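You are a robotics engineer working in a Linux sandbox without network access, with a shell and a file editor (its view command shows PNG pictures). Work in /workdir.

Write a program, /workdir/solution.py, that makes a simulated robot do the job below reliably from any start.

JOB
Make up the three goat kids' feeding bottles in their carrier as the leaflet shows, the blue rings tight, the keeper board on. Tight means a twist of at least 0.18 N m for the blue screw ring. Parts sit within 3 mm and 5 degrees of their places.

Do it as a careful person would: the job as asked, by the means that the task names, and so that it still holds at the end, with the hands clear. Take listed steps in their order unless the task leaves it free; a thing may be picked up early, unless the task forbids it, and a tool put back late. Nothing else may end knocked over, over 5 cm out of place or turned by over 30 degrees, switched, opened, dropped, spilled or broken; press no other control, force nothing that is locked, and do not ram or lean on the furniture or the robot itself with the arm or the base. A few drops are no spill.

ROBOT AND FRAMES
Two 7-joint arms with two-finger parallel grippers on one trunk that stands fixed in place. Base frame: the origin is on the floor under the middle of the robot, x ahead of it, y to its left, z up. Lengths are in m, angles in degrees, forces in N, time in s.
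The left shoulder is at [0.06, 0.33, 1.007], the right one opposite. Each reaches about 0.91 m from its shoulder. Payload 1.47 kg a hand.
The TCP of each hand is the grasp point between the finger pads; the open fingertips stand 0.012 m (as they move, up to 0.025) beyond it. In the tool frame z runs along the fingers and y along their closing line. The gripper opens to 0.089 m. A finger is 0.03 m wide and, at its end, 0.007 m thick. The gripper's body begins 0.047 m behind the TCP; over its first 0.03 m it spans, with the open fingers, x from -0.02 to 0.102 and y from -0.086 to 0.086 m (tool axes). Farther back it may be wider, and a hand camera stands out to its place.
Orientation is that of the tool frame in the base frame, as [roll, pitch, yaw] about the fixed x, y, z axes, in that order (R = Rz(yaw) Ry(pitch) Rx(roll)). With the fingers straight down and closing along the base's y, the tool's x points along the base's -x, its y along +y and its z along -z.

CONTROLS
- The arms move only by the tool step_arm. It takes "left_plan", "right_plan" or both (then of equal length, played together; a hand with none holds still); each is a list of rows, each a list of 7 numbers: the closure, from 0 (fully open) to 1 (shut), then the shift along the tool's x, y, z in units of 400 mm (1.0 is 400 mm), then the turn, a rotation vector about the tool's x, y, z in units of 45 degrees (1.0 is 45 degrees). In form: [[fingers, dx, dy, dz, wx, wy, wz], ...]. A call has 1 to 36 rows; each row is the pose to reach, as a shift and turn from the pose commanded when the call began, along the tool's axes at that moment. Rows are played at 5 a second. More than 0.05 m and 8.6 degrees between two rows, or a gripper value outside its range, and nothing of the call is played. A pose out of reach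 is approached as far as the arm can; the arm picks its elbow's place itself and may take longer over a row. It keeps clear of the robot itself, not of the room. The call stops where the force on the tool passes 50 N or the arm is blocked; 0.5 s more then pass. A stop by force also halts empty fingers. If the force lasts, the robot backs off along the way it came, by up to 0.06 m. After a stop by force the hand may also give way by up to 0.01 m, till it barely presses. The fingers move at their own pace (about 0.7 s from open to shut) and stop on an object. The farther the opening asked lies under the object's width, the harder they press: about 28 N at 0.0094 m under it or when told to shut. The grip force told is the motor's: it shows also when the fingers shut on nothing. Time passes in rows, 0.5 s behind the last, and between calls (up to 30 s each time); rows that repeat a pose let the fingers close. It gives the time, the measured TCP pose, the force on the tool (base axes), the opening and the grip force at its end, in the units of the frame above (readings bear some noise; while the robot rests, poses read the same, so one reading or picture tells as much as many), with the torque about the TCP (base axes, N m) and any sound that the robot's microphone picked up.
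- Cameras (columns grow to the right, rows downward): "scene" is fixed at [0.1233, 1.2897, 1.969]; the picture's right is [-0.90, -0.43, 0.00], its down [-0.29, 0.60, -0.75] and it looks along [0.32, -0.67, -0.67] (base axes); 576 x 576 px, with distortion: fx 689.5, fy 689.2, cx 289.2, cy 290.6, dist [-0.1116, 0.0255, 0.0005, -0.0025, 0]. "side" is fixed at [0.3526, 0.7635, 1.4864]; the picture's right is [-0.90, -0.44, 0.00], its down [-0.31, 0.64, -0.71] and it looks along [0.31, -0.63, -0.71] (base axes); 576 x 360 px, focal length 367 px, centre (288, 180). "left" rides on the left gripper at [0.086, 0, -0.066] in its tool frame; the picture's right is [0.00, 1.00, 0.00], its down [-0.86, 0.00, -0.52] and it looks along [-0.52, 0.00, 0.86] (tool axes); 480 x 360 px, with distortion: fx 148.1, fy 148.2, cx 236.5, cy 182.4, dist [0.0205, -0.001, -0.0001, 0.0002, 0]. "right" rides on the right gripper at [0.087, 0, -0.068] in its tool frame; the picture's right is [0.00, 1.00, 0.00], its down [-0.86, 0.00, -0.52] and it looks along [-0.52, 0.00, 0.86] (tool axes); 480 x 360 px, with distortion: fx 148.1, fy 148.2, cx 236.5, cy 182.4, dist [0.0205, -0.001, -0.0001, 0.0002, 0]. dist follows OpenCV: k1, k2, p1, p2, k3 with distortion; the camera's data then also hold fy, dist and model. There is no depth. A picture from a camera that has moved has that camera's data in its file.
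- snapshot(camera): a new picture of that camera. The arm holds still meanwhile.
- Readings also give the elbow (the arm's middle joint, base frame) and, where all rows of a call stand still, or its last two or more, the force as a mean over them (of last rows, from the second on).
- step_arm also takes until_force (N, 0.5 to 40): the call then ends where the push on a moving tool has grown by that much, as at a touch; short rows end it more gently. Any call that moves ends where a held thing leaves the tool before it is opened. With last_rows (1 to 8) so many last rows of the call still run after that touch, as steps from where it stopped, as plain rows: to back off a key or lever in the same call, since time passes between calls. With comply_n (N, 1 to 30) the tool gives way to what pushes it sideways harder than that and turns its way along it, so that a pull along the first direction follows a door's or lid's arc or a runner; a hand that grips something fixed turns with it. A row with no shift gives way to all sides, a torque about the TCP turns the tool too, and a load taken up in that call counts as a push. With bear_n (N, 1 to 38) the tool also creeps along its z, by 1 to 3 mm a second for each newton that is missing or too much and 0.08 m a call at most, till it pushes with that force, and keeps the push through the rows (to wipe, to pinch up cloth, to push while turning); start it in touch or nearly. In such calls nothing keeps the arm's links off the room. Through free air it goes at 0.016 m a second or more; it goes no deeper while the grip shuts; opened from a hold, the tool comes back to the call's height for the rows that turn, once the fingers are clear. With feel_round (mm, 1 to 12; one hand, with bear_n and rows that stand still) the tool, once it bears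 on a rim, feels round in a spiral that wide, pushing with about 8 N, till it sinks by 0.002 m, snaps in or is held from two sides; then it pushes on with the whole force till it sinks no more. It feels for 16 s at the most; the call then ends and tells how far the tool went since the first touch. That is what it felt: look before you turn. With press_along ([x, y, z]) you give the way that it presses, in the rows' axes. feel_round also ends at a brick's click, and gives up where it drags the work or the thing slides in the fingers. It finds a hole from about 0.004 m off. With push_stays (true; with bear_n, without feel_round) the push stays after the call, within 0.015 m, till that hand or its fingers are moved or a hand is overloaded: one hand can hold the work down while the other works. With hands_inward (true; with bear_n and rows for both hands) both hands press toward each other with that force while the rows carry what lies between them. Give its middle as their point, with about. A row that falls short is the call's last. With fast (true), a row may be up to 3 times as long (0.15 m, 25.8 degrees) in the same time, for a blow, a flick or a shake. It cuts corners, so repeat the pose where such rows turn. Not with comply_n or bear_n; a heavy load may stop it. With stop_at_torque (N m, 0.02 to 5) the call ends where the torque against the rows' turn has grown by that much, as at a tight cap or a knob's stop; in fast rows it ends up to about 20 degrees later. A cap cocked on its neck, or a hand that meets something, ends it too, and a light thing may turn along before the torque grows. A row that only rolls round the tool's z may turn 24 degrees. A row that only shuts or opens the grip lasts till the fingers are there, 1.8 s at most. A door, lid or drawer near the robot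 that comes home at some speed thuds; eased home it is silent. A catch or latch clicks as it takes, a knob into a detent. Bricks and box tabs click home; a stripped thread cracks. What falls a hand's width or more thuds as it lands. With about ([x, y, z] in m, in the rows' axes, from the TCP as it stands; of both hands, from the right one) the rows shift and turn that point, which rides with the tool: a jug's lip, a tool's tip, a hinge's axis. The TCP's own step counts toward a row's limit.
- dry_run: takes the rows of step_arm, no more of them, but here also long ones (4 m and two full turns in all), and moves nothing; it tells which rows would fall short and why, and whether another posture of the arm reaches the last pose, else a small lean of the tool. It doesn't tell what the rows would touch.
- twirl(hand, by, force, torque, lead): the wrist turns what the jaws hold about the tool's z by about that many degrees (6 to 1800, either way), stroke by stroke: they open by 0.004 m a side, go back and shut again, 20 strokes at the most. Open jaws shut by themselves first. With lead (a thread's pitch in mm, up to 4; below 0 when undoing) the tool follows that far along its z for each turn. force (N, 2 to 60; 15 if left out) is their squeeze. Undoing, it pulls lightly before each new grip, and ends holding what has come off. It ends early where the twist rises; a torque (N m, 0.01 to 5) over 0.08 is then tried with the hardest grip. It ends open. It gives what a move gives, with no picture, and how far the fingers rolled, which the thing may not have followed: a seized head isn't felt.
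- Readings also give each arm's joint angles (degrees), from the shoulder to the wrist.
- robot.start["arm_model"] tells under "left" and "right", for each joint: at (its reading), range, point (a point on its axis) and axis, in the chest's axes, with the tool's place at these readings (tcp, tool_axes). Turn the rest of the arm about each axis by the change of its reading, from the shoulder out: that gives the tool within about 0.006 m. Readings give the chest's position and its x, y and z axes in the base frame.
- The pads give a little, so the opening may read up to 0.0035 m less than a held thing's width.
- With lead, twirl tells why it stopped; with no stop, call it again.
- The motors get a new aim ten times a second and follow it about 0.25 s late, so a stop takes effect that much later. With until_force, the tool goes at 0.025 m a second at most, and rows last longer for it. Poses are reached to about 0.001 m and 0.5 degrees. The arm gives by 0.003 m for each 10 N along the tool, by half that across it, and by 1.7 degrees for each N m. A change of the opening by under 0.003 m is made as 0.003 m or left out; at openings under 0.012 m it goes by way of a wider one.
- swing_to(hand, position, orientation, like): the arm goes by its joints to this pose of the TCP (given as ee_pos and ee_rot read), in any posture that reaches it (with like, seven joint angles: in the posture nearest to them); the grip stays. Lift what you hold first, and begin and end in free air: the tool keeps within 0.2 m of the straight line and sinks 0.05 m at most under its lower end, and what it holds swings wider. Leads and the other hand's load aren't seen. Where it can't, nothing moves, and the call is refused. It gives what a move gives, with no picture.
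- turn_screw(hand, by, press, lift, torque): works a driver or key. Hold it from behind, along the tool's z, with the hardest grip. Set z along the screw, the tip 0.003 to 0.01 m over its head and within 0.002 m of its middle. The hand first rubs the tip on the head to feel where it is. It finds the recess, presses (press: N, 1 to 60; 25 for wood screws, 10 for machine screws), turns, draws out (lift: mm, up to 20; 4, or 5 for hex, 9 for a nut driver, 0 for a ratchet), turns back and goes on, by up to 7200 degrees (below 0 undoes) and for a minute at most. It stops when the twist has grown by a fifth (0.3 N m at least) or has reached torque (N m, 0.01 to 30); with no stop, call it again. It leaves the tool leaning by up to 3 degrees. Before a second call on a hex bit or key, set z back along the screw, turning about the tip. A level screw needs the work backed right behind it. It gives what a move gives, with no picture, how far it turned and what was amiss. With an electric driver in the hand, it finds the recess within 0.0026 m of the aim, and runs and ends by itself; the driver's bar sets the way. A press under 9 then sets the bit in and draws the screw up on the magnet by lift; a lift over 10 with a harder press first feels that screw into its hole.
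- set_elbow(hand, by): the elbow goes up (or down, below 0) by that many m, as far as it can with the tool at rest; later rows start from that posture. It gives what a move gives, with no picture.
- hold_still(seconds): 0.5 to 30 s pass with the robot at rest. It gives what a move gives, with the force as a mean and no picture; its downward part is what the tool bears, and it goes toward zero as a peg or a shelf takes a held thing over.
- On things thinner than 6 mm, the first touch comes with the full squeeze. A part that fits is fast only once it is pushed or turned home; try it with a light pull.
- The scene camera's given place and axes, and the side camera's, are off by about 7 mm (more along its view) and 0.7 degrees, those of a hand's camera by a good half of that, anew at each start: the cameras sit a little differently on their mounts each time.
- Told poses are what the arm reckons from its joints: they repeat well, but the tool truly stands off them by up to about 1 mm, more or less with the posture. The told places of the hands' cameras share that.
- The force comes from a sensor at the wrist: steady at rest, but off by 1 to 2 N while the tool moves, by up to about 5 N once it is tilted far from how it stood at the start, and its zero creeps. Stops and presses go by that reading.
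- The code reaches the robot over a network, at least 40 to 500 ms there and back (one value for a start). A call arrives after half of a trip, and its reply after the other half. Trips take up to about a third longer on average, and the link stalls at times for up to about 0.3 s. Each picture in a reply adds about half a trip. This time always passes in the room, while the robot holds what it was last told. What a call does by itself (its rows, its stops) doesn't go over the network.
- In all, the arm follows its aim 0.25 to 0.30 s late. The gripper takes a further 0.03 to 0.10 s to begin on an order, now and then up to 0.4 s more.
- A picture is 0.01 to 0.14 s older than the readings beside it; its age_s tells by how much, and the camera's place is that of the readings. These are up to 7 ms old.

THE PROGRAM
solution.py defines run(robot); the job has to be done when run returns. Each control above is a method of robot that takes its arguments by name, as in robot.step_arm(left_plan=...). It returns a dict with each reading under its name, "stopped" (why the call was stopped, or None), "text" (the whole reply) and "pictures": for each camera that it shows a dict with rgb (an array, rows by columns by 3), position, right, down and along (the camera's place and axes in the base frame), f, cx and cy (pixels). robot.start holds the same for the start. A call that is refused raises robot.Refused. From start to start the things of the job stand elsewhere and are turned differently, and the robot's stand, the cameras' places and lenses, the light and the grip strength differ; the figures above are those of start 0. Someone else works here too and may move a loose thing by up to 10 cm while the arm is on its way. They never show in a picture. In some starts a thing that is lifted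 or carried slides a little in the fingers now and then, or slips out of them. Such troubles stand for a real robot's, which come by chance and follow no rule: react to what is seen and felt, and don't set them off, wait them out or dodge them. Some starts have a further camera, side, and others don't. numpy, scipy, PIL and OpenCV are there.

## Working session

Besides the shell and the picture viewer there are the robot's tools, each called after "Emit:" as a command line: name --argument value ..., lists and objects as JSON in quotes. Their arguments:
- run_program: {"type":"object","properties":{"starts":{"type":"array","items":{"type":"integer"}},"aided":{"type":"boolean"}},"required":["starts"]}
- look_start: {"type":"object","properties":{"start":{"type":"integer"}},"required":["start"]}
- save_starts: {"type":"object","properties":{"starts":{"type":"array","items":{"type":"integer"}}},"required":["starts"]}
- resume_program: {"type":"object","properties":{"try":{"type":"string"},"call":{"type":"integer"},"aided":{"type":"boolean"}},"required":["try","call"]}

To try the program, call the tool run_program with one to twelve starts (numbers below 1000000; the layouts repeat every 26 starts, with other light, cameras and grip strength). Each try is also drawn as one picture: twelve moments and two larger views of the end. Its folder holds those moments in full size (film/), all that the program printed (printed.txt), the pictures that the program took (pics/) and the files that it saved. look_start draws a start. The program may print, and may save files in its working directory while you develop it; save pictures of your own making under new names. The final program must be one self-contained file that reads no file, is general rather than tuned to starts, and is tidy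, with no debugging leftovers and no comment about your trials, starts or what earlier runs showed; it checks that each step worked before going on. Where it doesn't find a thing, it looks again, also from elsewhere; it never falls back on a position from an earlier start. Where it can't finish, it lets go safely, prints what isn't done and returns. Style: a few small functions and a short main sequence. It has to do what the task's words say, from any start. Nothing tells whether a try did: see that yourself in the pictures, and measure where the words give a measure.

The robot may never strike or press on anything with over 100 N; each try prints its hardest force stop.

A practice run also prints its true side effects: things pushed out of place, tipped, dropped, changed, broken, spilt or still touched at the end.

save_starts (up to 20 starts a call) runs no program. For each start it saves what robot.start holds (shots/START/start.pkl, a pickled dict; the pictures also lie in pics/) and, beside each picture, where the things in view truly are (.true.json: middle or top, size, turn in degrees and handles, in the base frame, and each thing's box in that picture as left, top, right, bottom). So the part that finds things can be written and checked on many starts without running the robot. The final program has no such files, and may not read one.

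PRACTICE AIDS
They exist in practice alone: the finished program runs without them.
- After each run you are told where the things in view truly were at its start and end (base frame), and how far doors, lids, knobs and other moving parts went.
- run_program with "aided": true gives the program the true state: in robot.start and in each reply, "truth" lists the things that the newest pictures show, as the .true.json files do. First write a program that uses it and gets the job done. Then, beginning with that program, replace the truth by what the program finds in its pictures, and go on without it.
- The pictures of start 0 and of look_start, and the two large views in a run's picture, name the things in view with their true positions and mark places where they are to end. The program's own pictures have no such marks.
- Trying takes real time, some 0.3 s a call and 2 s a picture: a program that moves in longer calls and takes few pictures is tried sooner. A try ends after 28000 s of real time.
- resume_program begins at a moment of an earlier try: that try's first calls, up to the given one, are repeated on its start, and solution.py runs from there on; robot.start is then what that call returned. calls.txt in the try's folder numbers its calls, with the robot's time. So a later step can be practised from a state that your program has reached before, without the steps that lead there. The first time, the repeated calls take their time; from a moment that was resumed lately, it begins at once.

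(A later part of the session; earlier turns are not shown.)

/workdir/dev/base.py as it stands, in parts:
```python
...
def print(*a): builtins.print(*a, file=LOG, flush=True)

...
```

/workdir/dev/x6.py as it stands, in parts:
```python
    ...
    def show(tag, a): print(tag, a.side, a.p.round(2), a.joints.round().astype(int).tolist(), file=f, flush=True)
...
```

Emit:
run_program --starts '[312,313,314,315,316,317,318,319,320,321,322,323]'

```text
start 312: the program ran to its end; ended at 831 s after 505 calls; force stops 0; side effects: none; picture: runs/061_start312/film.png
truly, at the start (base frame, m): wooden bottle carrier middle [0.729, 0.137, 0.807], turned -87.0 degrees; square feeding bottle middle [0.555, 0.38, 0.799], turned -103.0 degrees; yellow flow valve middle [0.568, -0.014, 0.751], turned -116.0 degrees; red rubber teat middle [0.714, -0.063, 0.764], turned -65.0 degrees; square feeding bottle middle [0.565, 0.515, 0.799], turned -71.0 degrees; yellow flow valve middle [0.605, -0.1, 0.751], turned -87.0 degrees; red rubber teat middle [0.728, -0.139, 0.764], turned -98.0 degrees; square feeding bottle middle [0.718, 0.391, 0.799], turned -105.0 degrees; yellow flow valve middle [0.619, -0.166, 0.751], turned -71.0 degrees; red rubber teat middle [0.695, -0.215, 0.764], turned -81.0 degrees; dark keeper board middle [0.592, 0.185, 0.746], turned -101.0 degrees; blue screw ring middle [0.844, -0.05, 0.751], turned 24.0 degrees; blue screw ring middle [0.776, -0.054, 0.751], turned -4.0 degrees; blue screw ring middle [0.795, -0.155, 0.751], turned -22.0 degrees
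truly, at the end (base frame, m): wooden bottle carrier middle [0.729, 0.137, 0.807], turned -87.0 degrees; square feeding bottle middle [0.729, 0.137, 0.814], turned -90.0 degrees; yellow flow valve middle [0.729, 0.137, 0.876], turned -108.0 degrees; red rubber teat middle [0.732, 0.053, 0.899], turned -88.0 degrees; square feeding bottle middle [0.733, 0.053, 0.814], turned -90.0 degrees; yellow flow valve middle [0.725, 0.221, 0.876], turned -15.0 degrees; red rubber teat middle [0.729, 0.137, 0.899], turned -91.0 degrees; square feeding bottle middle [0.725, 0.221, 0.814], turned -90.0 degrees; yellow flow valve middle [0.732, 0.053, 0.876], turned -53.0 degrees; red rubber teat middle [0.725, 0.221, 0.899], turned -58.0 degrees; dark keeper board middle [0.729, 0.136, 0.862], turned -87.0 degrees; blue screw ring middle [0.725, 0.221, 0.87], turned 18.0 degrees; blue screw ring middle [0.729, 0.137, 0.87], turned -7.0 degrees; blue screw ring middle [0.733, 0.053, 0.87], turned -27.0 degrees

start 313: the program ran to its end; ended at 857 s after 526 calls; force stops 0; side effects: none; picture: runs/061_start313/film.png
truly, at the start (base frame, m): wooden bottle carrier middle [0.75, 0.152, 0.807], turned -97.0 degrees; square feeding bottle middle [0.625, 0.331, 0.799], turned -77.0 degrees; yellow flow valve middle [0.652, -0.133, 0.751], turned -82.0 degrees; red rubber teat middle [0.668, -0.068, 0.764], turned -86.0 degrees; square feeding bottle middle [0.661, 0.528, 0.799], turned -60.0 degrees; yellow flow valve middle [0.582, -0.092, 0.751], turned -123.0 degrees; red rubber teat middle [0.739, -0.176, 0.764], turned -96.0 degrees; square feeding bottle middle [0.746, 0.366, 0.799], turned -94.0 degrees; yellow flow valve middle [0.586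, -0.217, 0.751], turned -80.0 degrees; red rubber teat middle [0.655, -0.191, 0.764], turned -92.0 degrees; dark keeper board middle [0.571, 0.125, 0.746], turned -83.0 degrees; blue screw ring middle [0.764, -0.061, 0.751], turned 30.0 degrees; blue screw ring middle [0.866, -0.152, 0.751], turned 3.0 degrees; blue screw ring middle [0.741, -0.251, 0.751], turned -7.0 degrees
truly, at the end (base frame, m): wooden bottle carrier middle [0.75, 0.152, 0.807], turned -98.0 degrees; square feeding bottle middle [0.75, 0.152, 0.814], turned -99.0 degrees; yellow flow valve middle [0.739, 0.069, 0.876], turned -67.0 degrees; red rubber teat middle [0.739, 0.069, 0.899], turned -76.0 degrees; square feeding bottle middle [0.739, 0.068, 0.814], turned -100.0 degrees; yellow flow valve middle [0.75, 0.152, 0.876], turned -106.0 degrees; red rubber teat middle [0.761, 0.234, 0.899], turned -68.0 degrees; square feeding bottle middle [0.761, 0.235, 0.814], turned -100.0 degrees; yellow flow valve middle [0.761, 0.235, 0.876], turned -49.0 degrees; red rubber teat middle [0.75, 0.152, 0.899], turned -75.0 degrees; dark keeper board middle [0.751, 0.152, 0.862], turned -98.0 degrees; blue screw ring middle [0.739, 0.068, 0.87], turned -1.0 degrees; blue screw ring middle [0.761, 0.235, 0.87], turned -4.0 degrees; blue screw ring middle [0.75, 0.152, 0.87], turned -3.0 degrees

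start 314: the program ran to its end; ended at 746 s after 465 calls; force stops 0; side effects: none; picture: runs/061_start314/film.png
truly, at the start (base frame, m): wooden bottle carrier middle [0.717, 0.18, 0.807], turned -90.0 degrees; square feeding bottle middle [0.625, 0.412, 0.799], turned -93.0 degrees; yellow flow valve middle [0.573, -0.028, 0.751], turned -105.0 degrees; red rubber teat middle [0.647, -0.029, 0.764], turned -117.0 degrees; square feeding bottle middle [0.606, 0.53, 0.799], turned -59.0 degrees; yellow flow valve middle [0.558, -0.113, 0.751], turned -87.0 degrees; red rubber teat middle [0.735, -0.141, 0.764], turned -120.0 degrees; square feeding bottle middle [0.74, 0.467, 0.799], turned -81.0 degrees; yellow flow valve middle [0.668, -0.096, 0.751], turned -92.0 degrees; red rubber teat middle [0.649, -0.231, 0.764], turned -76.0 degrees; dark keeper board middle [0.6, 0.196, 0.746], turned -94.0 degrees; blue screw ring middle [0.771, -0.039, 0.751], turned 25.0 degrees; blue screw ring middle [0.808, -0.112, 0.751], turned -25.0 degrees; blue screw ring middle [0.745, -0.251, 0.751], turned -7.0 degrees
truly, at the end (base frame, m): wooden bottle carrier middle [0.717, 0.18, 0.807], turned -90.0 degrees; square feeding bottle middle [0.716, 0.264, 0.814], turned -92.0 degrees; yellow flow valve middle [0.717, 0.18, 0.876], turned -84.0 degrees; red rubber teat middle [0.717, 0.096, 0.899], turned -106.0 degrees; square feeding bottle middle [0.717, 0.096, 0.814], turned -92.0 degrees; yellow flow valve middle [0.716, 0.264, 0.876], turned -54.0 degrees; red rubber teat middle [0.716, 0.264, 0.899], turned -92.0 degrees; square feeding bottle middle [0.717, 0.18, 0.814], turned -92.0 degrees; yellow flow valve middle [0.717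, 0.096, 0.876], turned -78.0 degrees; red rubber teat middle [0.717, 0.18, 0.899], turned -42.0 degrees; dark keeper board middle [0.717, 0.18, 0.862], turned -90.0 degrees; blue screw ring middle [0.717, 0.096, 0.87], turned -4.0 degrees; blue screw ring middle [0.717, 0.18, 0.87], turned 6.0 degrees; blue screw ring middle [0.716, 0.264, 0.87], turned 1.0 degrees

start 315: the program ran to its end; ended at 615 s after 299 calls; force stops 0; side effects: none; picture: runs/061_start315/film.png
truly, at the start (base frame, m): wooden bottle carrier middle [0.729, 0.147, 0.807], turned -85.0 degrees; square feeding bottle middle [0.617, 0.328, 0.799], turned -79.0 degrees; yellow flow valve middle [0.556, -0.063, 0.751], turned -68.0 degrees; red rubber teat middle [0.649, -0.064, 0.764], turned -100.0 degrees; square feeding bottle middle [0.697, 0.531, 0.799], turned -89.0 degrees; yellow flow valve middle [0.567, -0.132, 0.751], turned -82.0 degrees; red rubber teat middle [0.745, -0.164, 0.764], turned -108.0 degrees; square feeding bottle middle [0.708, 0.397, 0.799], turned -98.0 degrees; yellow flow valve middle [0.621, -0.193, 0.751], turned -117.0 degrees; red rubber teat middle [0.683, -0.224, 0.764], turned -77.0 degrees; dark keeper board middle [0.586, 0.122, 0.746], turned -89.0 degrees; blue screw ring middle [0.745, -0.079, 0.751], turned 28.0 degrees; blue screw ring middle [0.832, -0.025, 0.751], turned 34.0 degrees; blue screw ring middle [0.88, -0.106, 0.751], turned 23.0 degrees
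truly, at the end (base frame, m): wooden bottle carrier middle [0.729, 0.147, 0.807], turned -85.0 degrees; square feeding bottle middle [0.737, 0.063, 0.814], turned -85.0 degrees; yellow flow valve middle [0.736, 0.063, 0.876], turned -52.0 degrees; red rubber teat middle [0.736, 0.064, 0.899], turned -84.0 degrees; square feeding bottle middle [0.721, 0.23, 0.814], turned -85.0 degrees; yellow flow valve middle [0.721, 0.231, 0.876], turned -49.0 degrees; red rubber teat middle [0.73, 0.147, 0.899], turned -84.0 degrees; square feeding bottle middle [0.73, 0.146, 0.814], turned -85.0 degrees; yellow flow valve middle [0.729, 0.146, 0.876], turned -89.0 degrees; red rubber teat middle [0.672, 0.036, 0.751], turned -157.0 degrees; dark keeper board middle [0.586, 0.122, 0.746], turned -89.0 degrees; blue screw ring middle [0.745, -0.079, 0.751], turned 28.0 degrees; blue screw ring middle [0.832, -0.025, 0.751], turned 34.0 degrees; blue screw ring middle [0.88, -0.106, 0.751], turned 23.0 degrees
Stopped: there is no room to grip a teat. Not fitted: teat, ring, ring, ring, board

start 316: the program ran to its end; ended at 954 s after 639 calls; force stops 0; side effects: none; picture: runs/061_start316/film.png
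truly, at the start (base frame, m): wooden bottle carrier middle [0.725, 0.176, 0.807], turned -77.0 degrees; square feeding bottle middle [0.575, 0.397, 0.799], turned -63.0 degrees; yellow flow valve middle [0.662, -0.081, 0.751], turned -76.0 degrees; red rubber teat middle [0.716, -0.035, 0.764], turned -90.0 degrees; square feeding bottle middle [0.605, 0.524, 0.799], turned -97.0 degrees; yellow flow valve middle [0.564, -0.092, 0.751], turned -83.0 degrees; red rubber teat middle [0.706, -0.142, 0.764], turned -99.0 degrees; square feeding bottle middle [0.681, 0.415, 0.799], turned -85.0 degrees; yellow flow valve middle [0.584, -0.206, 0.751], turned -96.0 degrees; red rubber teat middle [0.657, -0.24, 0.764], turned -115.0 degrees; dark keeper board middle [0.576, 0.116, 0.746], turned -83.0 degrees; blue screw ring middle [0.779, -0.077, 0.751], turned 4.0 degrees; blue screw ring middle [0.87, -0.115, 0.751], turned -9.0 degrees; blue screw ring middle [0.767, -0.209, 0.751], turned -6.0 degrees
truly, at the end (base frame, m): wooden bottle carrier middle [0.725, 0.176, 0.807], turned -77.0 degrees; square feeding bottle middle [0.744, 0.094, 0.814], turned -79.0 degrees; yellow flow valve middle [0.725, 0.176, 0.876], turned -67.0 degrees; red rubber teat middle [0.744, 0.093, 0.899], turned -83.0 degrees; square feeding bottle middle [0.707, 0.258, 0.814], turned -79.0 degrees; yellow flow valve middle [0.707, 0.257, 0.876], turned -62.0 degrees; red rubber teat middle [0.725, 0.176, 0.899], turned -91.0 degrees; square feeding bottle middle [0.725, 0.176, 0.814], turned -80.0 degrees; yellow flow valve middle [0.744, 0.093, 0.876], turned -72.0 degrees; red rubber teat middle [0.707, 0.258, 0.899], turned -99.0 degrees; dark keeper board middle [0.726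, 0.175, 0.862], turned -77.0 degrees; blue screw ring middle [0.744, 0.094, 0.87], turned -7.0 degrees; blue screw ring middle [0.707, 0.258, 0.87], turned -31.0 degrees; blue screw ring middle [0.725, 0.176, 0.87], turned -7.0 degrees

start 317: the program ran to its end; ended at 814 s after 494 calls; force stops 0; side effects: none; picture: runs/061_start317/film.png
truly, at the start (base frame, m): wooden bottle carrier middle [0.71, 0.15, 0.807], turned -84.0 degrees; square feeding bottle middle [0.549, 0.409, 0.799], turned -82.0 degrees; yellow flow valve middle [0.644, -0.123, 0.751], turned -99.0 degrees; red rubber teat middle [0.556, -0.007, 0.764], turned -112.0 degrees; square feeding bottle middle [0.632, 0.501, 0.799], turned -76.0 degrees; yellow flow valve middle [0.593, -0.066, 0.751], turned -101.0 degrees; red rubber teat middle [0.654, -0.043, 0.764], turned -95.0 degrees; square feeding bottle middle [0.742, 0.449, 0.799], turned -51.0 degrees; yellow flow valve middle [0.567, -0.163, 0.751], turned -55.0 degrees; red rubber teat middle [0.742, -0.19, 0.764], turned -60.0 degrees; dark keeper board middle [0.574, 0.183, 0.746], turned -99.0 degrees; blue screw ring middle [0.739, -0.065, 0.751], turned -30.0 degrees; blue screw ring middle [0.845, -0.101, 0.751], turned 16.0 degrees; blue screw ring middle [0.892, -0.181, 0.751], turned -30.0 degrees
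truly, at the end (base frame, m): wooden bottle carrier middle [0.709, 0.15, 0.807], turned -84.0 degrees; square feeding bottle middle [0.709, 0.15, 0.814], turned -86.0 degrees; yellow flow valve middle [0.719, 0.066, 0.876], turned -94.0 degrees; red rubber teat middle [0.718, 0.066, 0.899], turned -114.0 degrees; square feeding bottle middle [0.7, 0.233, 0.814], turned -86.0 degrees; yellow flow valve middle [0.7, 0.233, 0.876], turned -73.0 degrees; red rubber teat middle [0.709, 0.15, 0.899], turned -78.0 degrees; square feeding bottle middle [0.719, 0.066, 0.814], turned -86.0 degrees; yellow flow valve middle [0.709, 0.15, 0.876], turned -27.0 degrees; red rubber teat middle [0.7, 0.233, 0.899], turned -25.0 degrees; dark keeper board middle [0.71, 0.15, 0.862], turned -84.0 degrees; blue screw ring middle [0.719, 0.066, 0.87], turned -83.0 degrees; blue screw ring middle [0.709, 0.15, 0.87], turned 46.0 degrees; blue screw ring middle [0.7, 0.233, 0.87], turned -17.0 degrees

start 318: the program ran to its end; ended at 758 s after 484 calls; force stops 0; side effects: none; picture: runs/061_start318/film.png
truly, at the start (base frame, m): wooden bottle carrier middle [0.691, 0.117, 0.807], turned -90.0 degrees; square feeding bottle middle [0.616, 0.381, 0.799], turned -53.0 degrees; yellow flow valve middle [0.596, -0.048, 0.751], turned -97.0 degrees; red rubber teat middle [0.664, -0.069, 0.764], turned -90.0 degrees; square feeding bottle middle [0.591, 0.489, 0.799], turned -87.0 degrees; yellow flow valve middle [0.554, -0.114, 0.751], turned -86.0 degrees; red rubber teat middle [0.663, -0.134, 0.764], turned -98.0 degrees; square feeding bottle middle [0.728, 0.442, 0.799], turned -108.0 degrees; yellow flow valve middle [0.571, -0.177, 0.751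], turned -112.0 degrees; red rubber teat middle [0.676, -0.204, 0.764], turned -99.0 degrees; dark keeper board middle [0.58, 0.137, 0.746], turned -100.0 degrees; blue screw ring middle [0.785, 0.059, 0.751], turned -25.0 degrees; blue screw ring middle [0.755, -0.123, 0.751], turned 38.0 degrees; blue screw ring middle [0.864, -0.139, 0.751], turned -29.0 degrees
truly, at the end (base frame, m): wooden bottle carrier middle [0.691, 0.117, 0.807], turned -90.0 degrees; square feeding bottle middle [0.691, 0.033, 0.814], turned -93.0 degrees; yellow flow valve middle [0.69, 0.033, 0.876], turned -90.0 degrees; red rubber teat middle [0.691, 0.117, 0.899], turned -129.0 degrees; square feeding bottle middle [0.691, 0.117, 0.814], turned -93.0 degrees; yellow flow valve middle [0.691, 0.117, 0.876], turned -70.0 degrees; red rubber teat middle [0.691, 0.033, 0.899], turned -87.0 degrees; square feeding bottle middle [0.691, 0.201, 0.814], turned -92.0 degrees; yellow flow valve middle [0.69, 0.202, 0.876], turned -78.0 degrees; red rubber teat middle [0.691, 0.202, 0.899], turned -71.0 degrees; dark keeper board middle [0.692, 0.117, 0.862], turned -90.0 degrees; blue screw ring middle [0.691, 0.033, 0.87], turned -65.0 degrees; blue screw ring middle [0.691, 0.117, 0.87], turned 45.0 degrees; blue screw ring middle [0.691, 0.201, 0.87], turned -23.0 degrees

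start 319: the program ran to its end; ended at 856 s after 505 calls; force stops 0; side effects: none; picture: runs/061_start319/film.png
truly, at the start (base frame, m): wooden bottle carrier middle [0.742, 0.172, 0.807], turned -107.0 degrees; square feeding bottle middle [0.611, 0.343, 0.799], turned -83.0 degrees; yellow flow valve middle [0.572, -0.042, 0.751], turned -91.0 degrees; red rubber teat middle [0.669, -0.044, 0.764], turned -93.0 degrees; square feeding bottle middle [0.561, 0.449, 0.799], turned -107.0 degrees; yellow flow valve middle [0.555, -0.108, 0.751], turned -97.0 degrees; red rubber teat middle [0.67, -0.138, 0.764], turned -68.0 degrees; square feeding bottle middle [0.67, 0.468, 0.799], turned -94.0 degrees; yellow flow valve middle [0.591, -0.245, 0.751], turned -90.0 degrees; red rubber teat middle [0.658, -0.2, 0.764], turned -116.0 degrees; dark keeper board middle [0.579, 0.138, 0.746], turned -90.0 degrees; blue screw ring middle [0.767, -0.058, 0.751], turned -24.0 degrees; blue screw ring middle [0.854, -0.086, 0.751], turned 14.0 degrees; blue screw ring middle [0.751, -0.173, 0.751], turned 28.0 degrees
truly, at the end (base frame, m): wooden bottle carrier middle [0.742, 0.172, 0.807], turned -107.0 degrees; square feeding bottle middle [0.742, 0.172, 0.814], turned -110.0 degrees; yellow flow valve middle [0.742, 0.172, 0.876], turned -72.0 degrees; red rubber teat middle [0.717, 0.092, 0.899], turned -77.0 degrees; square feeding bottle middle [0.717, 0.092, 0.814], turned -110.0 degrees; yellow flow valve middle [0.717, 0.092, 0.876], turned -73.0 degrees; red rubber teat middle [0.742, 0.172, 0.899], turned -51.0 degrees; square feeding bottle middle [0.767, 0.252, 0.814], turned -110.0 degrees; yellow flow valve middle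 [0.766, 0.252, 0.876], turned -52.0 degrees; red rubber teat middle [0.766, 0.252, 0.899], turned -83.0 degrees; dark keeper board middle [0.742, 0.172, 0.862], turned -107.0 degrees; blue screw ring middle [0.717, 0.092, 0.87], turned -37.0 degrees; blue screw ring middle [0.767, 0.252, 0.87], turned 92.0 degrees; blue screw ring middle [0.742, 0.172, 0.87], turned 61.0 degrees

start 320: the program ran to its end; ended at 864 s after 467 calls; force stops 0; side effects: none; picture: runs/061_start320/film.png
truly, at the start (base frame, m): wooden bottle carrier middle [0.71, 0.151, 0.807], turned -99.0 degrees; square feeding bottle middle [0.572, 0.382, 0.799], turned -108.0 degrees; yellow flow valve middle [0.565, -0.02, 0.751], turned -73.0 degrees; red rubber teat middle [0.689, -0.069, 0.764], turned -91.0 degrees; square feeding bottle middle [0.603, 0.51, 0.799], turned -123.0 degrees; yellow flow valve middle [0.589, -0.131, 0.751], turned -127.0 degrees; red rubber teat middle [0.669, -0.124, 0.764], turned -90.0 degrees; square feeding bottle middle [0.772, 0.429, 0.799], turned -109.0 degrees; yellow flow valve middle [0.585, -0.243, 0.751], turned -122.0 degrees; red rubber teat middle [0.681, -0.22, 0.764], turned -55.0 degrees; dark keeper board middle [0.571, 0.169, 0.746], turned -84.0 degrees; blue screw ring middle [0.755, -0.101, 0.751], turned 22.0 degrees; blue screw ring middle [0.855, -0.129, 0.751], turned -1.0 degrees; blue screw ring middle [0.75, -0.201, 0.751], turned 30.0 degrees
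truly, at the end (base frame, m): wooden bottle carrier middle [0.709, 0.151, 0.807], turned -99.0 degrees; square feeding bottle middle [0.696, 0.068, 0.814], turned -101.0 degrees; yellow flow valve middle [0.709, 0.151, 0.876], turned -60.0 degrees; red rubber teat middle [0.696, 0.068, 0.899], turned -85.0 degrees; square feeding bottle middle [0.723, 0.234, 0.814], turned -102.0 degrees; yellow flow valve middle [0.696, 0.068, 0.876], turned -110.0 degrees; red rubber teat middle [0.709, 0.151, 0.899], turned -75.0 degrees; square feeding bottle middle [0.709, 0.151, 0.814], turned -102.0 degrees; yellow flow valve middle [0.723, 0.234, 0.876], turned -84.0 degrees; red rubber teat middle [0.723, 0.234, 0.899], turned -20.0 degrees; dark keeper board middle [0.71, 0.151, 0.862], turned -99.0 degrees; blue screw ring middle [0.696, 0.068, 0.87], turned 27.0 degrees; blue screw ring middle [0.723, 0.234, 0.87], turned -7.0 degrees; blue screw ring middle [0.709, 0.151, 0.87], turned 63.0 degrees

start 321: the program ran to its end; ended at 742 s after 468 calls; force stops 0; side effects: none; picture: runs/061_start321/film.png
truly, at the start (base frame, m): wooden bottle carrier middle [0.73, 0.18, 0.807], turned -82.0 degrees; square feeding bottle middle [0.588, 0.381, 0.799], turned -75.0 degrees; yellow flow valve middle [0.605, -0.044, 0.751], turned -83.0 degrees; red rubber teat middle [0.706, -0.076, 0.764], turned -113.0 degrees; square feeding bottle middle [0.583, 0.481, 0.799], turned -98.0 degrees; yellow flow valve middle [0.543, -0.15, 0.751], turned -89.0 degrees; red rubber teat middle [0.719, -0.148, 0.764], turned -94.0 degrees; square feeding bottle middle [0.693, 0.405, 0.799], turned -59.0 degrees; yellow flow valve middle [0.67,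 -0.237, 0.751], turned -75.0 degrees; red rubber teat middle [0.646, -0.116, 0.764], turned -96.0 degrees; dark keeper board middle [0.614, 0.187, 0.746], turned -91.0 degrees; blue screw ring middle [0.768, -0.037, 0.751], turned -3.0 degrees; blue screw ring middle [0.793, -0.123, 0.751], turned 27.0 degrees; blue screw ring middle [0.795, -0.212, 0.751], turned 28.0 degrees
truly, at the end (base frame, m): wooden bottle carrier middle [0.729, 0.18, 0.807], turned -83.0 degrees; square feeding bottle middle [0.729, 0.18, 0.814], turned -86.0 degrees; yellow flow valve middle [0.729, 0.18, 0.876], turned -68.0 degrees; red rubber teat middle [0.729, 0.18, 0.899], turned -99.0 degrees; square feeding bottle middle [0.719, 0.263, 0.814], turned -85.0 degrees; yellow flow valve middle [0.739, 0.096, 0.876], turned -65.0 degrees; red rubber teat middle [0.719, 0.263, 0.899], turned -70.0 degrees; square feeding bottle middle [0.739, 0.097, 0.814], turned -85.0 degrees; yellow flow valve middle [0.719, 0.263, 0.876], turned -44.0 degrees; red rubber teat middle [0.739, 0.096, 0.899], turned -82.0 degrees; dark keeper board middle [0.73, 0.18, 0.862], turned -83.0 degrees; blue screw ring middle [0.739, 0.097, 0.87], turned -65.0 degrees; blue screw ring middle [0.729, 0.18, 0.87], turned 57.0 degrees; blue screw ring middle [0.719, 0.263, 0.87], turned 45.0 degrees

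start 322: the program ran to its end; ended at 808 s after 480 calls; force stops 0; side effects: none; picture: runs/061_start322/film.png
truly, at the start (base frame, m): wooden bottle carrier middle [0.711, 0.188, 0.807], turned -96.0 degrees; square feeding bottle middle [0.597, 0.4, 0.799], turned -82.0 degrees; yellow flow valve middle [0.555, -0.058, 0.751], turned -70.0 degrees; red rubber teat middle [0.642, 0.008, 0.764], turned -92.0 degrees; square feeding bottle middle [0.587, 0.495, 0.799], turned -107.0 degrees; yellow flow valve middle [0.613, -0.056, 0.751], turned -79.0 degrees; red rubber teat middle [0.674, -0.098, 0.764], turned -116.0 degrees; square feeding bottle middle [0.807, 0.397, 0.799], turned -71.0 degrees; yellow flow valve middle [0.553, -0.173, 0.751], turned -110.0 degrees; red rubber teat middle [0.683, -0.163, 0.764], turned -62.0 degrees; dark keeper board middle [0.553, 0.147, 0.746], turned -90.0 degrees; blue screw ring middle [0.736, -0.038, 0.751], turned 4.0 degrees; blue screw ring middle [0.802, -0.135, 0.751], turned -12.0 degrees; blue screw ring middle [0.76, -0.242, 0.751], turned 28.0 degrees
truly, at the end (base frame, m): wooden bottle carrier middle [0.71, 0.188, 0.807], turned -97.0 degrees; square feeding bottle middle [0.71, 0.188, 0.814], turned -99.0 degrees; yellow flow valve middle [0.7, 0.105, 0.876], turned -65.0 degrees; red rubber teat middle [0.71, 0.188, 0.899], turned -71.0 degrees; square feeding bottle middle [0.7, 0.105, 0.814], turned -99.0 degrees; yellow flow valve middle [0.71, 0.188, 0.876], turned -58.0 degrees; red rubber teat middle [0.7, 0.105, 0.899], turned -117.0 degrees; square feeding bottle middle [0.72, 0.272, 0.814], turned -99.0 degrees; red rubber teat middle [0.721, 0.271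, 0.899], turned -30.0 degrees; dark keeper board middle [0.711, 0.187, 0.862], turned -97.0 degrees; blue screw ring middle [0.7, 0.105, 0.87], turned -68.0 degrees; blue screw ring middle [0.71, 0.188, 0.87], turned 22.0 degrees; blue screw ring middle [0.72, 0.272, 0.87], turned 36.0 degrees

start 323: the program ran to its end; ended at 759 s after 479 calls; force stops 0; side effects: none; picture: runs/061_start323/film.png
truly, at the start (base frame, m): wooden bottle carrier middle [0.695, 0.189, 0.807], turned -84.0 degrees; square feeding bottle middle [0.617, 0.401, 0.799], turned -100.0 degrees; yellow flow valve middle [0.572, -0.005, 0.751], turned -63.0 degrees; red rubber teat middle [0.679, -0.058, 0.764], turned -101.0 degrees; square feeding bottle middle [0.622, 0.504, 0.799], turned -104.0 degrees; yellow flow valve middle [0.593, -0.12, 0.751], turned -70.0 degrees; red rubber teat middle [0.682, -0.125, 0.764], turned -69.0 degrees; square feeding bottle middle [0.718, 0.417, 0.799], turned -100.0 degrees; yellow flow valve middle [0.547, -0.194, 0.751], turned -82.0 degrees; red rubber teat middle [0.651, -0.212, 0.764], turned -63.0 degrees; dark keeper board middle [0.59, 0.193, 0.746], turned -92.0 degrees; blue screw ring middle [0.768, -0.038, 0.751], turned -2.0 degrees; blue screw ring middle [0.858, -0.168, 0.751], turned -22.0 degrees; blue screw ring middle [0.736, -0.191, 0.751], turned 5.0 degrees
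truly, at the end (base frame, m): wooden bottle carrier middle [0.695, 0.189, 0.807], turned -84.0 degrees; square feeding bottle middle [0.704, 0.105, 0.814], turned -86.0 degrees; yellow flow valve middle [0.686, 0.272, 0.876], turned -38.0 degrees; red rubber teat middle [0.705, 0.106, 0.899], turned -92.0 degrees; square feeding bottle middle [0.686, 0.272, 0.814], turned -86.0 degrees; yellow flow valve middle [0.705, 0.105, 0.876], turned -55.0 degrees; red rubber teat middle [0.695, 0.189, 0.899], turned -41.0 degrees; square feeding bottle middle [0.695, 0.189, 0.814], turned -86.0 degrees; yellow flow valve middle [0.695, 0.189, 0.876], turned -50.0 degrees; red rubber teat middle [0.686, 0.272, 0.899], turned -25.0 degrees; dark keeper board middle [0.695, 0.188, 0.862], turned -84.0 degrees; blue screw ring middle [0.704, 0.105, 0.87], turned -25.0 degrees; blue screw ring middle [0.686, 0.272, 0.87], turned -9.0 degrees; blue screw ring middle [0.695, 0.189, 0.87], turned 40.0 degrees
```

```bash
cd /workdir; for d in runs/060_* runs/061_*; do echo "$d $(ls $d/pics/*.png 2>/dev/null | wc -l) $(wc -l < $d/calls.txt) $(cat $d/printed.txt 2>/dev/null | head -2)"; done; cat dev/sheet.py; cat dev/show.py; tail -30 runs/061_start315/calls.txt
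```

```text
runs/060_start300 69 466 
runs/060_start301 77 514 
runs/060_start302 75 479 
runs/060_start303 94 578 
runs/060_start304 71 491 
runs/060_start305 74 514 
runs/060_start306 70 467 
runs/060_start307 74 520 
runs/060_start308 80 534 
runs/060_start309 118 663 
runs/060_start310 71 501 
runs/060_start311 133 329 Stopped: a bottle is lost. Not fitted: bottle, bottle, valve, valve, valve, teat, teat, teat, ring, ring, ring, board
runs/061_start312 82 505 
runs/061_start313 75 526 
runs/061_start314 68 465 
runs/061_start315 82 299 Stopped: there is no room to grip a teat. Not fitted: teat, ring, ring, ring, board
runs/061_start316 79 639 
runs/061_start317 71 494 
runs/061_start318 68 484 
runs/061_start319 70 505 
runs/061_start320 69 467 
runs/061_start321 68 468 
runs/061_start322 68 480 
runs/061_start323 69 479 
# contact sheet of a run's own pictures: sheet.py RUN first last [cols]
import sys,glob,cv2,numpy as np
run,a,b=sys.argv[1],int(sys.argv[2]),int(sys.argv[3]); cols=int(sys.argv[4]) if len(sys.argv)>4 else 5
fs=[f for f in sorted(glob.glob(f'/workdir/runs/{run}/pics/*.png')) if 'left' in f.split('/')[-1] or 'right' in f.split('/')[-1]]
ims=[]
for f in fs[a:b]:
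    im=cv2.imread(f)[20:290,60:420].copy(); cv2.putText(im,f.split('/')[-1][:-4],(4,18),0,.6,(0,255,255),2); ims.append(im)
while len(ims)%cols: ims.append(np.zeros_like(ims[0]))
cv2.imwrite('/workdir/tmp/show.png',np.vstack([np.hstack(ims[i:i+cols]) for i in range(0,len(ims),cols)]))
import sys; sys.path.insert(0,'/workdir/dev')
from vlib import *
def shots(run):
    f=open(f'/workdir/runs/{run}/shots.pkl','rb'); out={}
    while True:
        try: s=pickle.load(f)
        except EOFError: return out
        s['pic']['rgb']=cv2.imdecode(s['pic']['rgb'],1); out[s['n']]=s
def things_of(s):
    ts=[]
    for k,p,R,h in s['things']:
        t=Thing(k,p); t.R=R; t.held=h; ts.append(t)
    return ts
if __name__=='__main__':
    run=sys.argv[1]; S=shots(run); ims=[]
    crop='c' in sys.argv[2]; ov='o' in sys.argv[2]
    for n in map(int,sys.argv[3:]):
        s=S[n]; v=view(s,s['mount']); ts=things_of(s)
        print(n,s['tag'],s['cam'],s['p'].round(4),s['opening'],'clock',s['clock'])
        im=draw(v,[t for t in ts if t.kind!='leaflet'] if ov else [],k=4 if crop else 2,box=(160,110,160,190) if crop else None,cover=False)
        im=np.ascontiguousarray(im); cv2.putText(im,str(n),(5,25),0,.8,(255,255,0),2); ims.append(im)
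    cols=3 if crop else 2
    while len(ims)%cols and len(ims)>cols: ims.append(np.zeros_like(ims[0]))
    im=np.vstack([np.hstack(ims[i:i+cols]) for i in range(0,len(ims),cols)])
    cv2.imwrite('/workdir/tmp/show.png',im[...,::-1])
270 554.6 s step_arm
271 558.9 s step_arm
272 559.3 s snapshot
273 563.4 s step_arm
274 564.8 s step_arm
275 566.1 s step_arm
276 568.8 s step_arm
277 570.1 s step_arm
278 571.7 s step_arm
279 575.6 s step_arm
280 577.5 s swing_to
281 583.1 s step_arm
282 583.5 s snapshot
283 585.2 s step_arm
284 587.1 s step_arm
285 587.5 s snapshot
286 589.2 s step_arm
287 590.8 s step_arm
288 592.1 s step_arm
289 596.1 s step_arm
290 596.5 s snapshot
291 598.6 s step_arm
292 601.4 s step_arm
293 602.7 s step_arm
294 605.7 s step_arm
295 607.0 s step_arm
296 608.5 s step_arm
297 608.9 s snapshot
298 613.0 s step_arm
299 614.3 s swing_to
```

View /workdir/runs/061_start315/film.png

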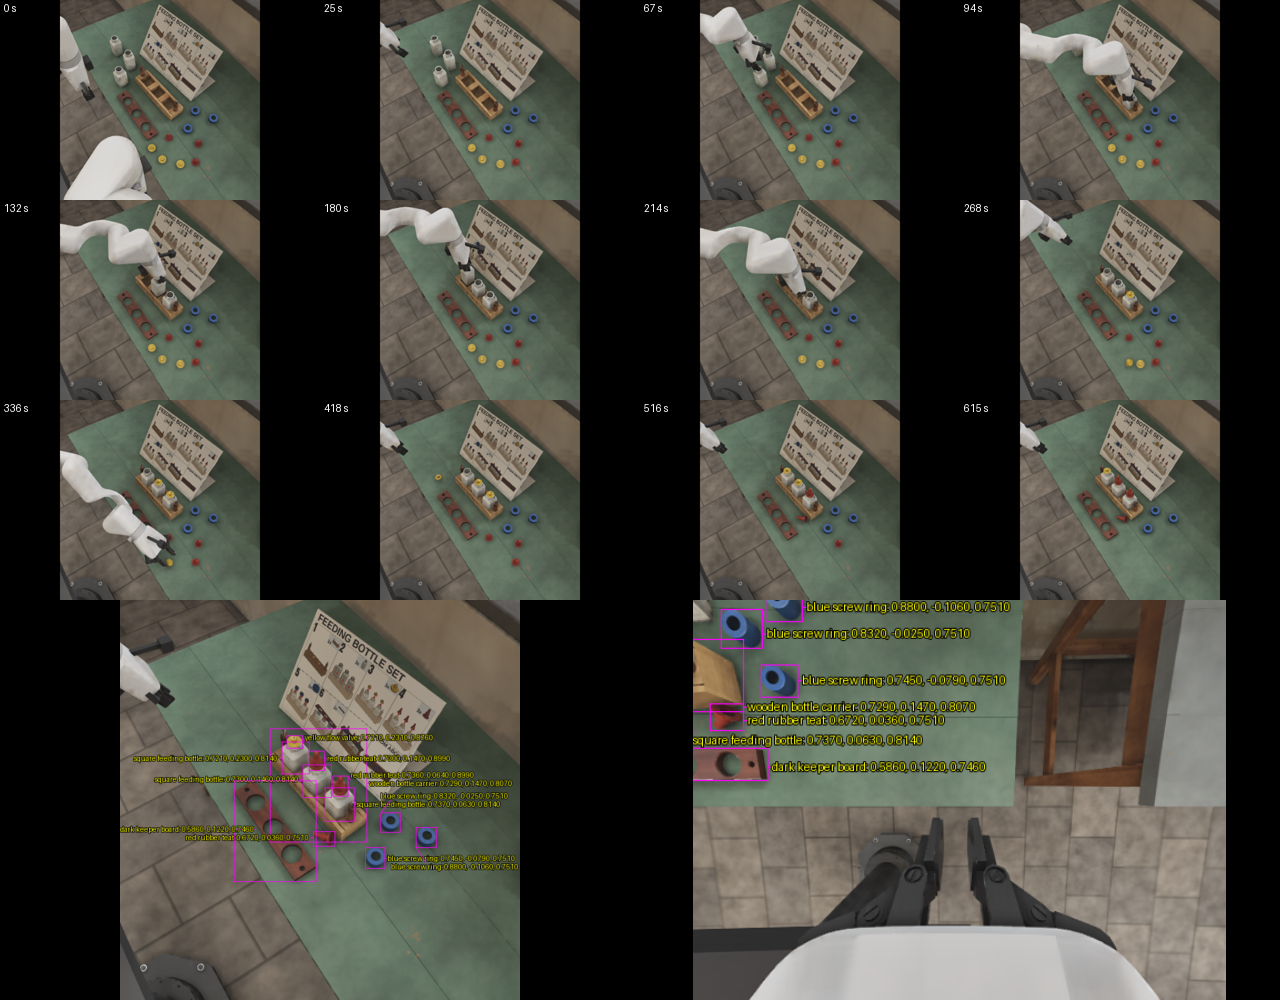

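```bash
cd /workdir; python dev/sheet.py 061_start315 40 80 8; python - <<'E'
import cv2
im=cv2.imread('/workdir/tmp/show.png'); im=cv2.resize(im,None,fx=.68,fy=.68,interpolation=cv2.INTER_AREA); cv2.imwrite('/workdir/tmp/show.png',im); print(im.shape)
E
sed -n 200,270p runs/061_start315/calls.txt | tr '\n' ';'; ls dev; cat dev/mk; cat dev/drops3.py
```

```text
(918, 1958, 3)
200 428.5 s step_arm;201 429.9 s step_arm;202 431.2 s step_arm;203 432.6 s step_arm;204 435.6 s step_arm;205 435.9 s snapshot;206 438.0 s step_arm;207 440.1 s step_arm;208 441.4 s step_arm;209 444.5 s step_arm;210 445.8 s step_arm;211 447.4 s step_arm;212 447.8 s snapshot;213 452.9 s step_arm;214 453.3 s snapshot;215 455.0 s step_arm;216 456.9 s step_arm;217 457.4 s snapshot;218 459.3 s step_arm;219 460.7 s step_arm;220 463.7 s step_arm;221 464.1 s snapshot;222 466.1 s step_arm;223 467.6 s step_arm;224 468.9 s step_arm;225 470.2 s step_arm;226 471.5 s step_arm;227 473.8 s step_arm;228 475.1 s step_arm;229 476.6 s step_arm;230 477.0 s snapshot;231 481.6 s step_arm;232 482.0 s snapshot;233 483.8 s step_arm;234 485.8 s step_arm;235 486.2 s snapshot;236 488.0 s step_arm;237 489.4 s step_arm;238 492.2 s step_arm;239 493.5 s step_arm;240 495.0 s step_arm;241 498.1 s step_arm;242 498.5 s snapshot;243 501.9 s step_arm;244 502.2 s snapshot;245 506.0 s step_arm;246 506.4 s snapshot;247 509.7 s step_arm;248 510.1 s snapshot;249 513.4 s step_arm;250 513.8 s snapshot;251 516.3 s step_arm;252 517.5 s swing_to;253 520.4 s step_arm;254 520.9 s snapshot;255 524.2 s step_arm;256 524.6 s snapshot;257 528.9 s step_arm;258 529.3 s snapshot;259 532.3 s step_arm;260 532.7 s snapshot;261 543.0 s step_arm;262 543.4 s snapshot;263 545.1 s step_arm;264 547.1 s step_arm;265 547.5 s snapshot;266 549.2 s step_arm;267 550.6 s step_arm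;268 551.9 s step_arm;269 553.3 s step_arm;270 554.6 s step_arm;acc.py
base.py
brief
drops.py
drops2.py
drops3.py
drops4.py
e1.py
e2.py
e3.py
e3lib.py
e4.py
e4lib.py
e5.py
e6.py
falls
harness.py
lg
mk
mkv
mont.py
moves.py
probe_bare.py
probe_curve.py
probe_parts.py
probe_press.py
probe_seton.py
probe_twist.py
probe_undo.py
prof.py
retest.py
seq.py
shape.py
sheet.py
show.py
t1.py
t10.py
t11.py
t12.py
t13.py
t14.py
t15.py
t16.py
t17.py
t18.py
t19.py
t2.py
t20.py
t21.py
t22.py
t23.py
t24.py
t25.py
t26.py
t27.py
t28.py
t29.py
t3.py
t30.py
t31.py
t32.py
t33.py
t34.py
t35.py
t36.py
t37.py
t38.py
t39.py
t4.py
t40.py
t5.py
t6.py
t7.py
t8.py
t9.py
vlib.py
x1.py
x2.py
x3.py
x4.py
x5.py
x6.py
x7.py
x8.py
x9.py
#!/bin/bash
# dev/mk [h] : build solution.py (h = with the dev harness)
cd /workdir; cat src/*.py > solution.py; [ "$1" = h ] && cat dev/harness.py >> solution.py; python3 -m py_compile solution.py; wc -l solution.py

# ======== dev: releases in mid-carry, like the natural slip-outs ========
import random
PLAN = ('bottle', 'valve')
_call = Arm.call
def call(a, control, **kw):
    if G.get('armed') and control == 'step_arm' and G['stack'][-1:] == ['aim'] and a.held:
        G['armed'] = False; rows = kw['left_plan']; rnd = random.Random(int(abs(a.p[0] * a.p[1]) * 1e8))
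        k = min(rnd.randint(1, 6), len(rows) - 3); rows = rows[:k + 3]
        for r in rows[k:]: r[0] = 1 - (a.width + .008) / .089
        _call(a, control, left_plan=rows); a.jaws(0); a.call('hold_still', seconds=2)
        G['truth'] = a.robot.snapshot(camera='scene')['truth']
        log('FALL', a.held.kind, 'row', k, [(u['centre'], u['tilt']) for u in G['truth'] if a.held.kind in u['name'] and (u['tilt'] > 5 or u['centre'][2] < .74)], 'call', G['calls'])
        raise Trouble('staged')
    _call(a, control, **kw)
Arm.call = call
def _run(robot):
    job = Job(robot); job.survey()
    for step in STEPS[:3]:
        G['armed'] = step[0] in PLAN
        try: job.do_step(*step)
        except Trouble as t:
            log('TROUBLE gave up', t)
            if step[0] == 'bottle': break
            bad = max(job.of_kind('valve'), key=lambda t: min(np.linalg.norm(t.middle - u['centre']) for u in G['truth'] if 'valve' in u['name']) + t.tilt); job.loose.remove(bad)
    job.withdraw()
```

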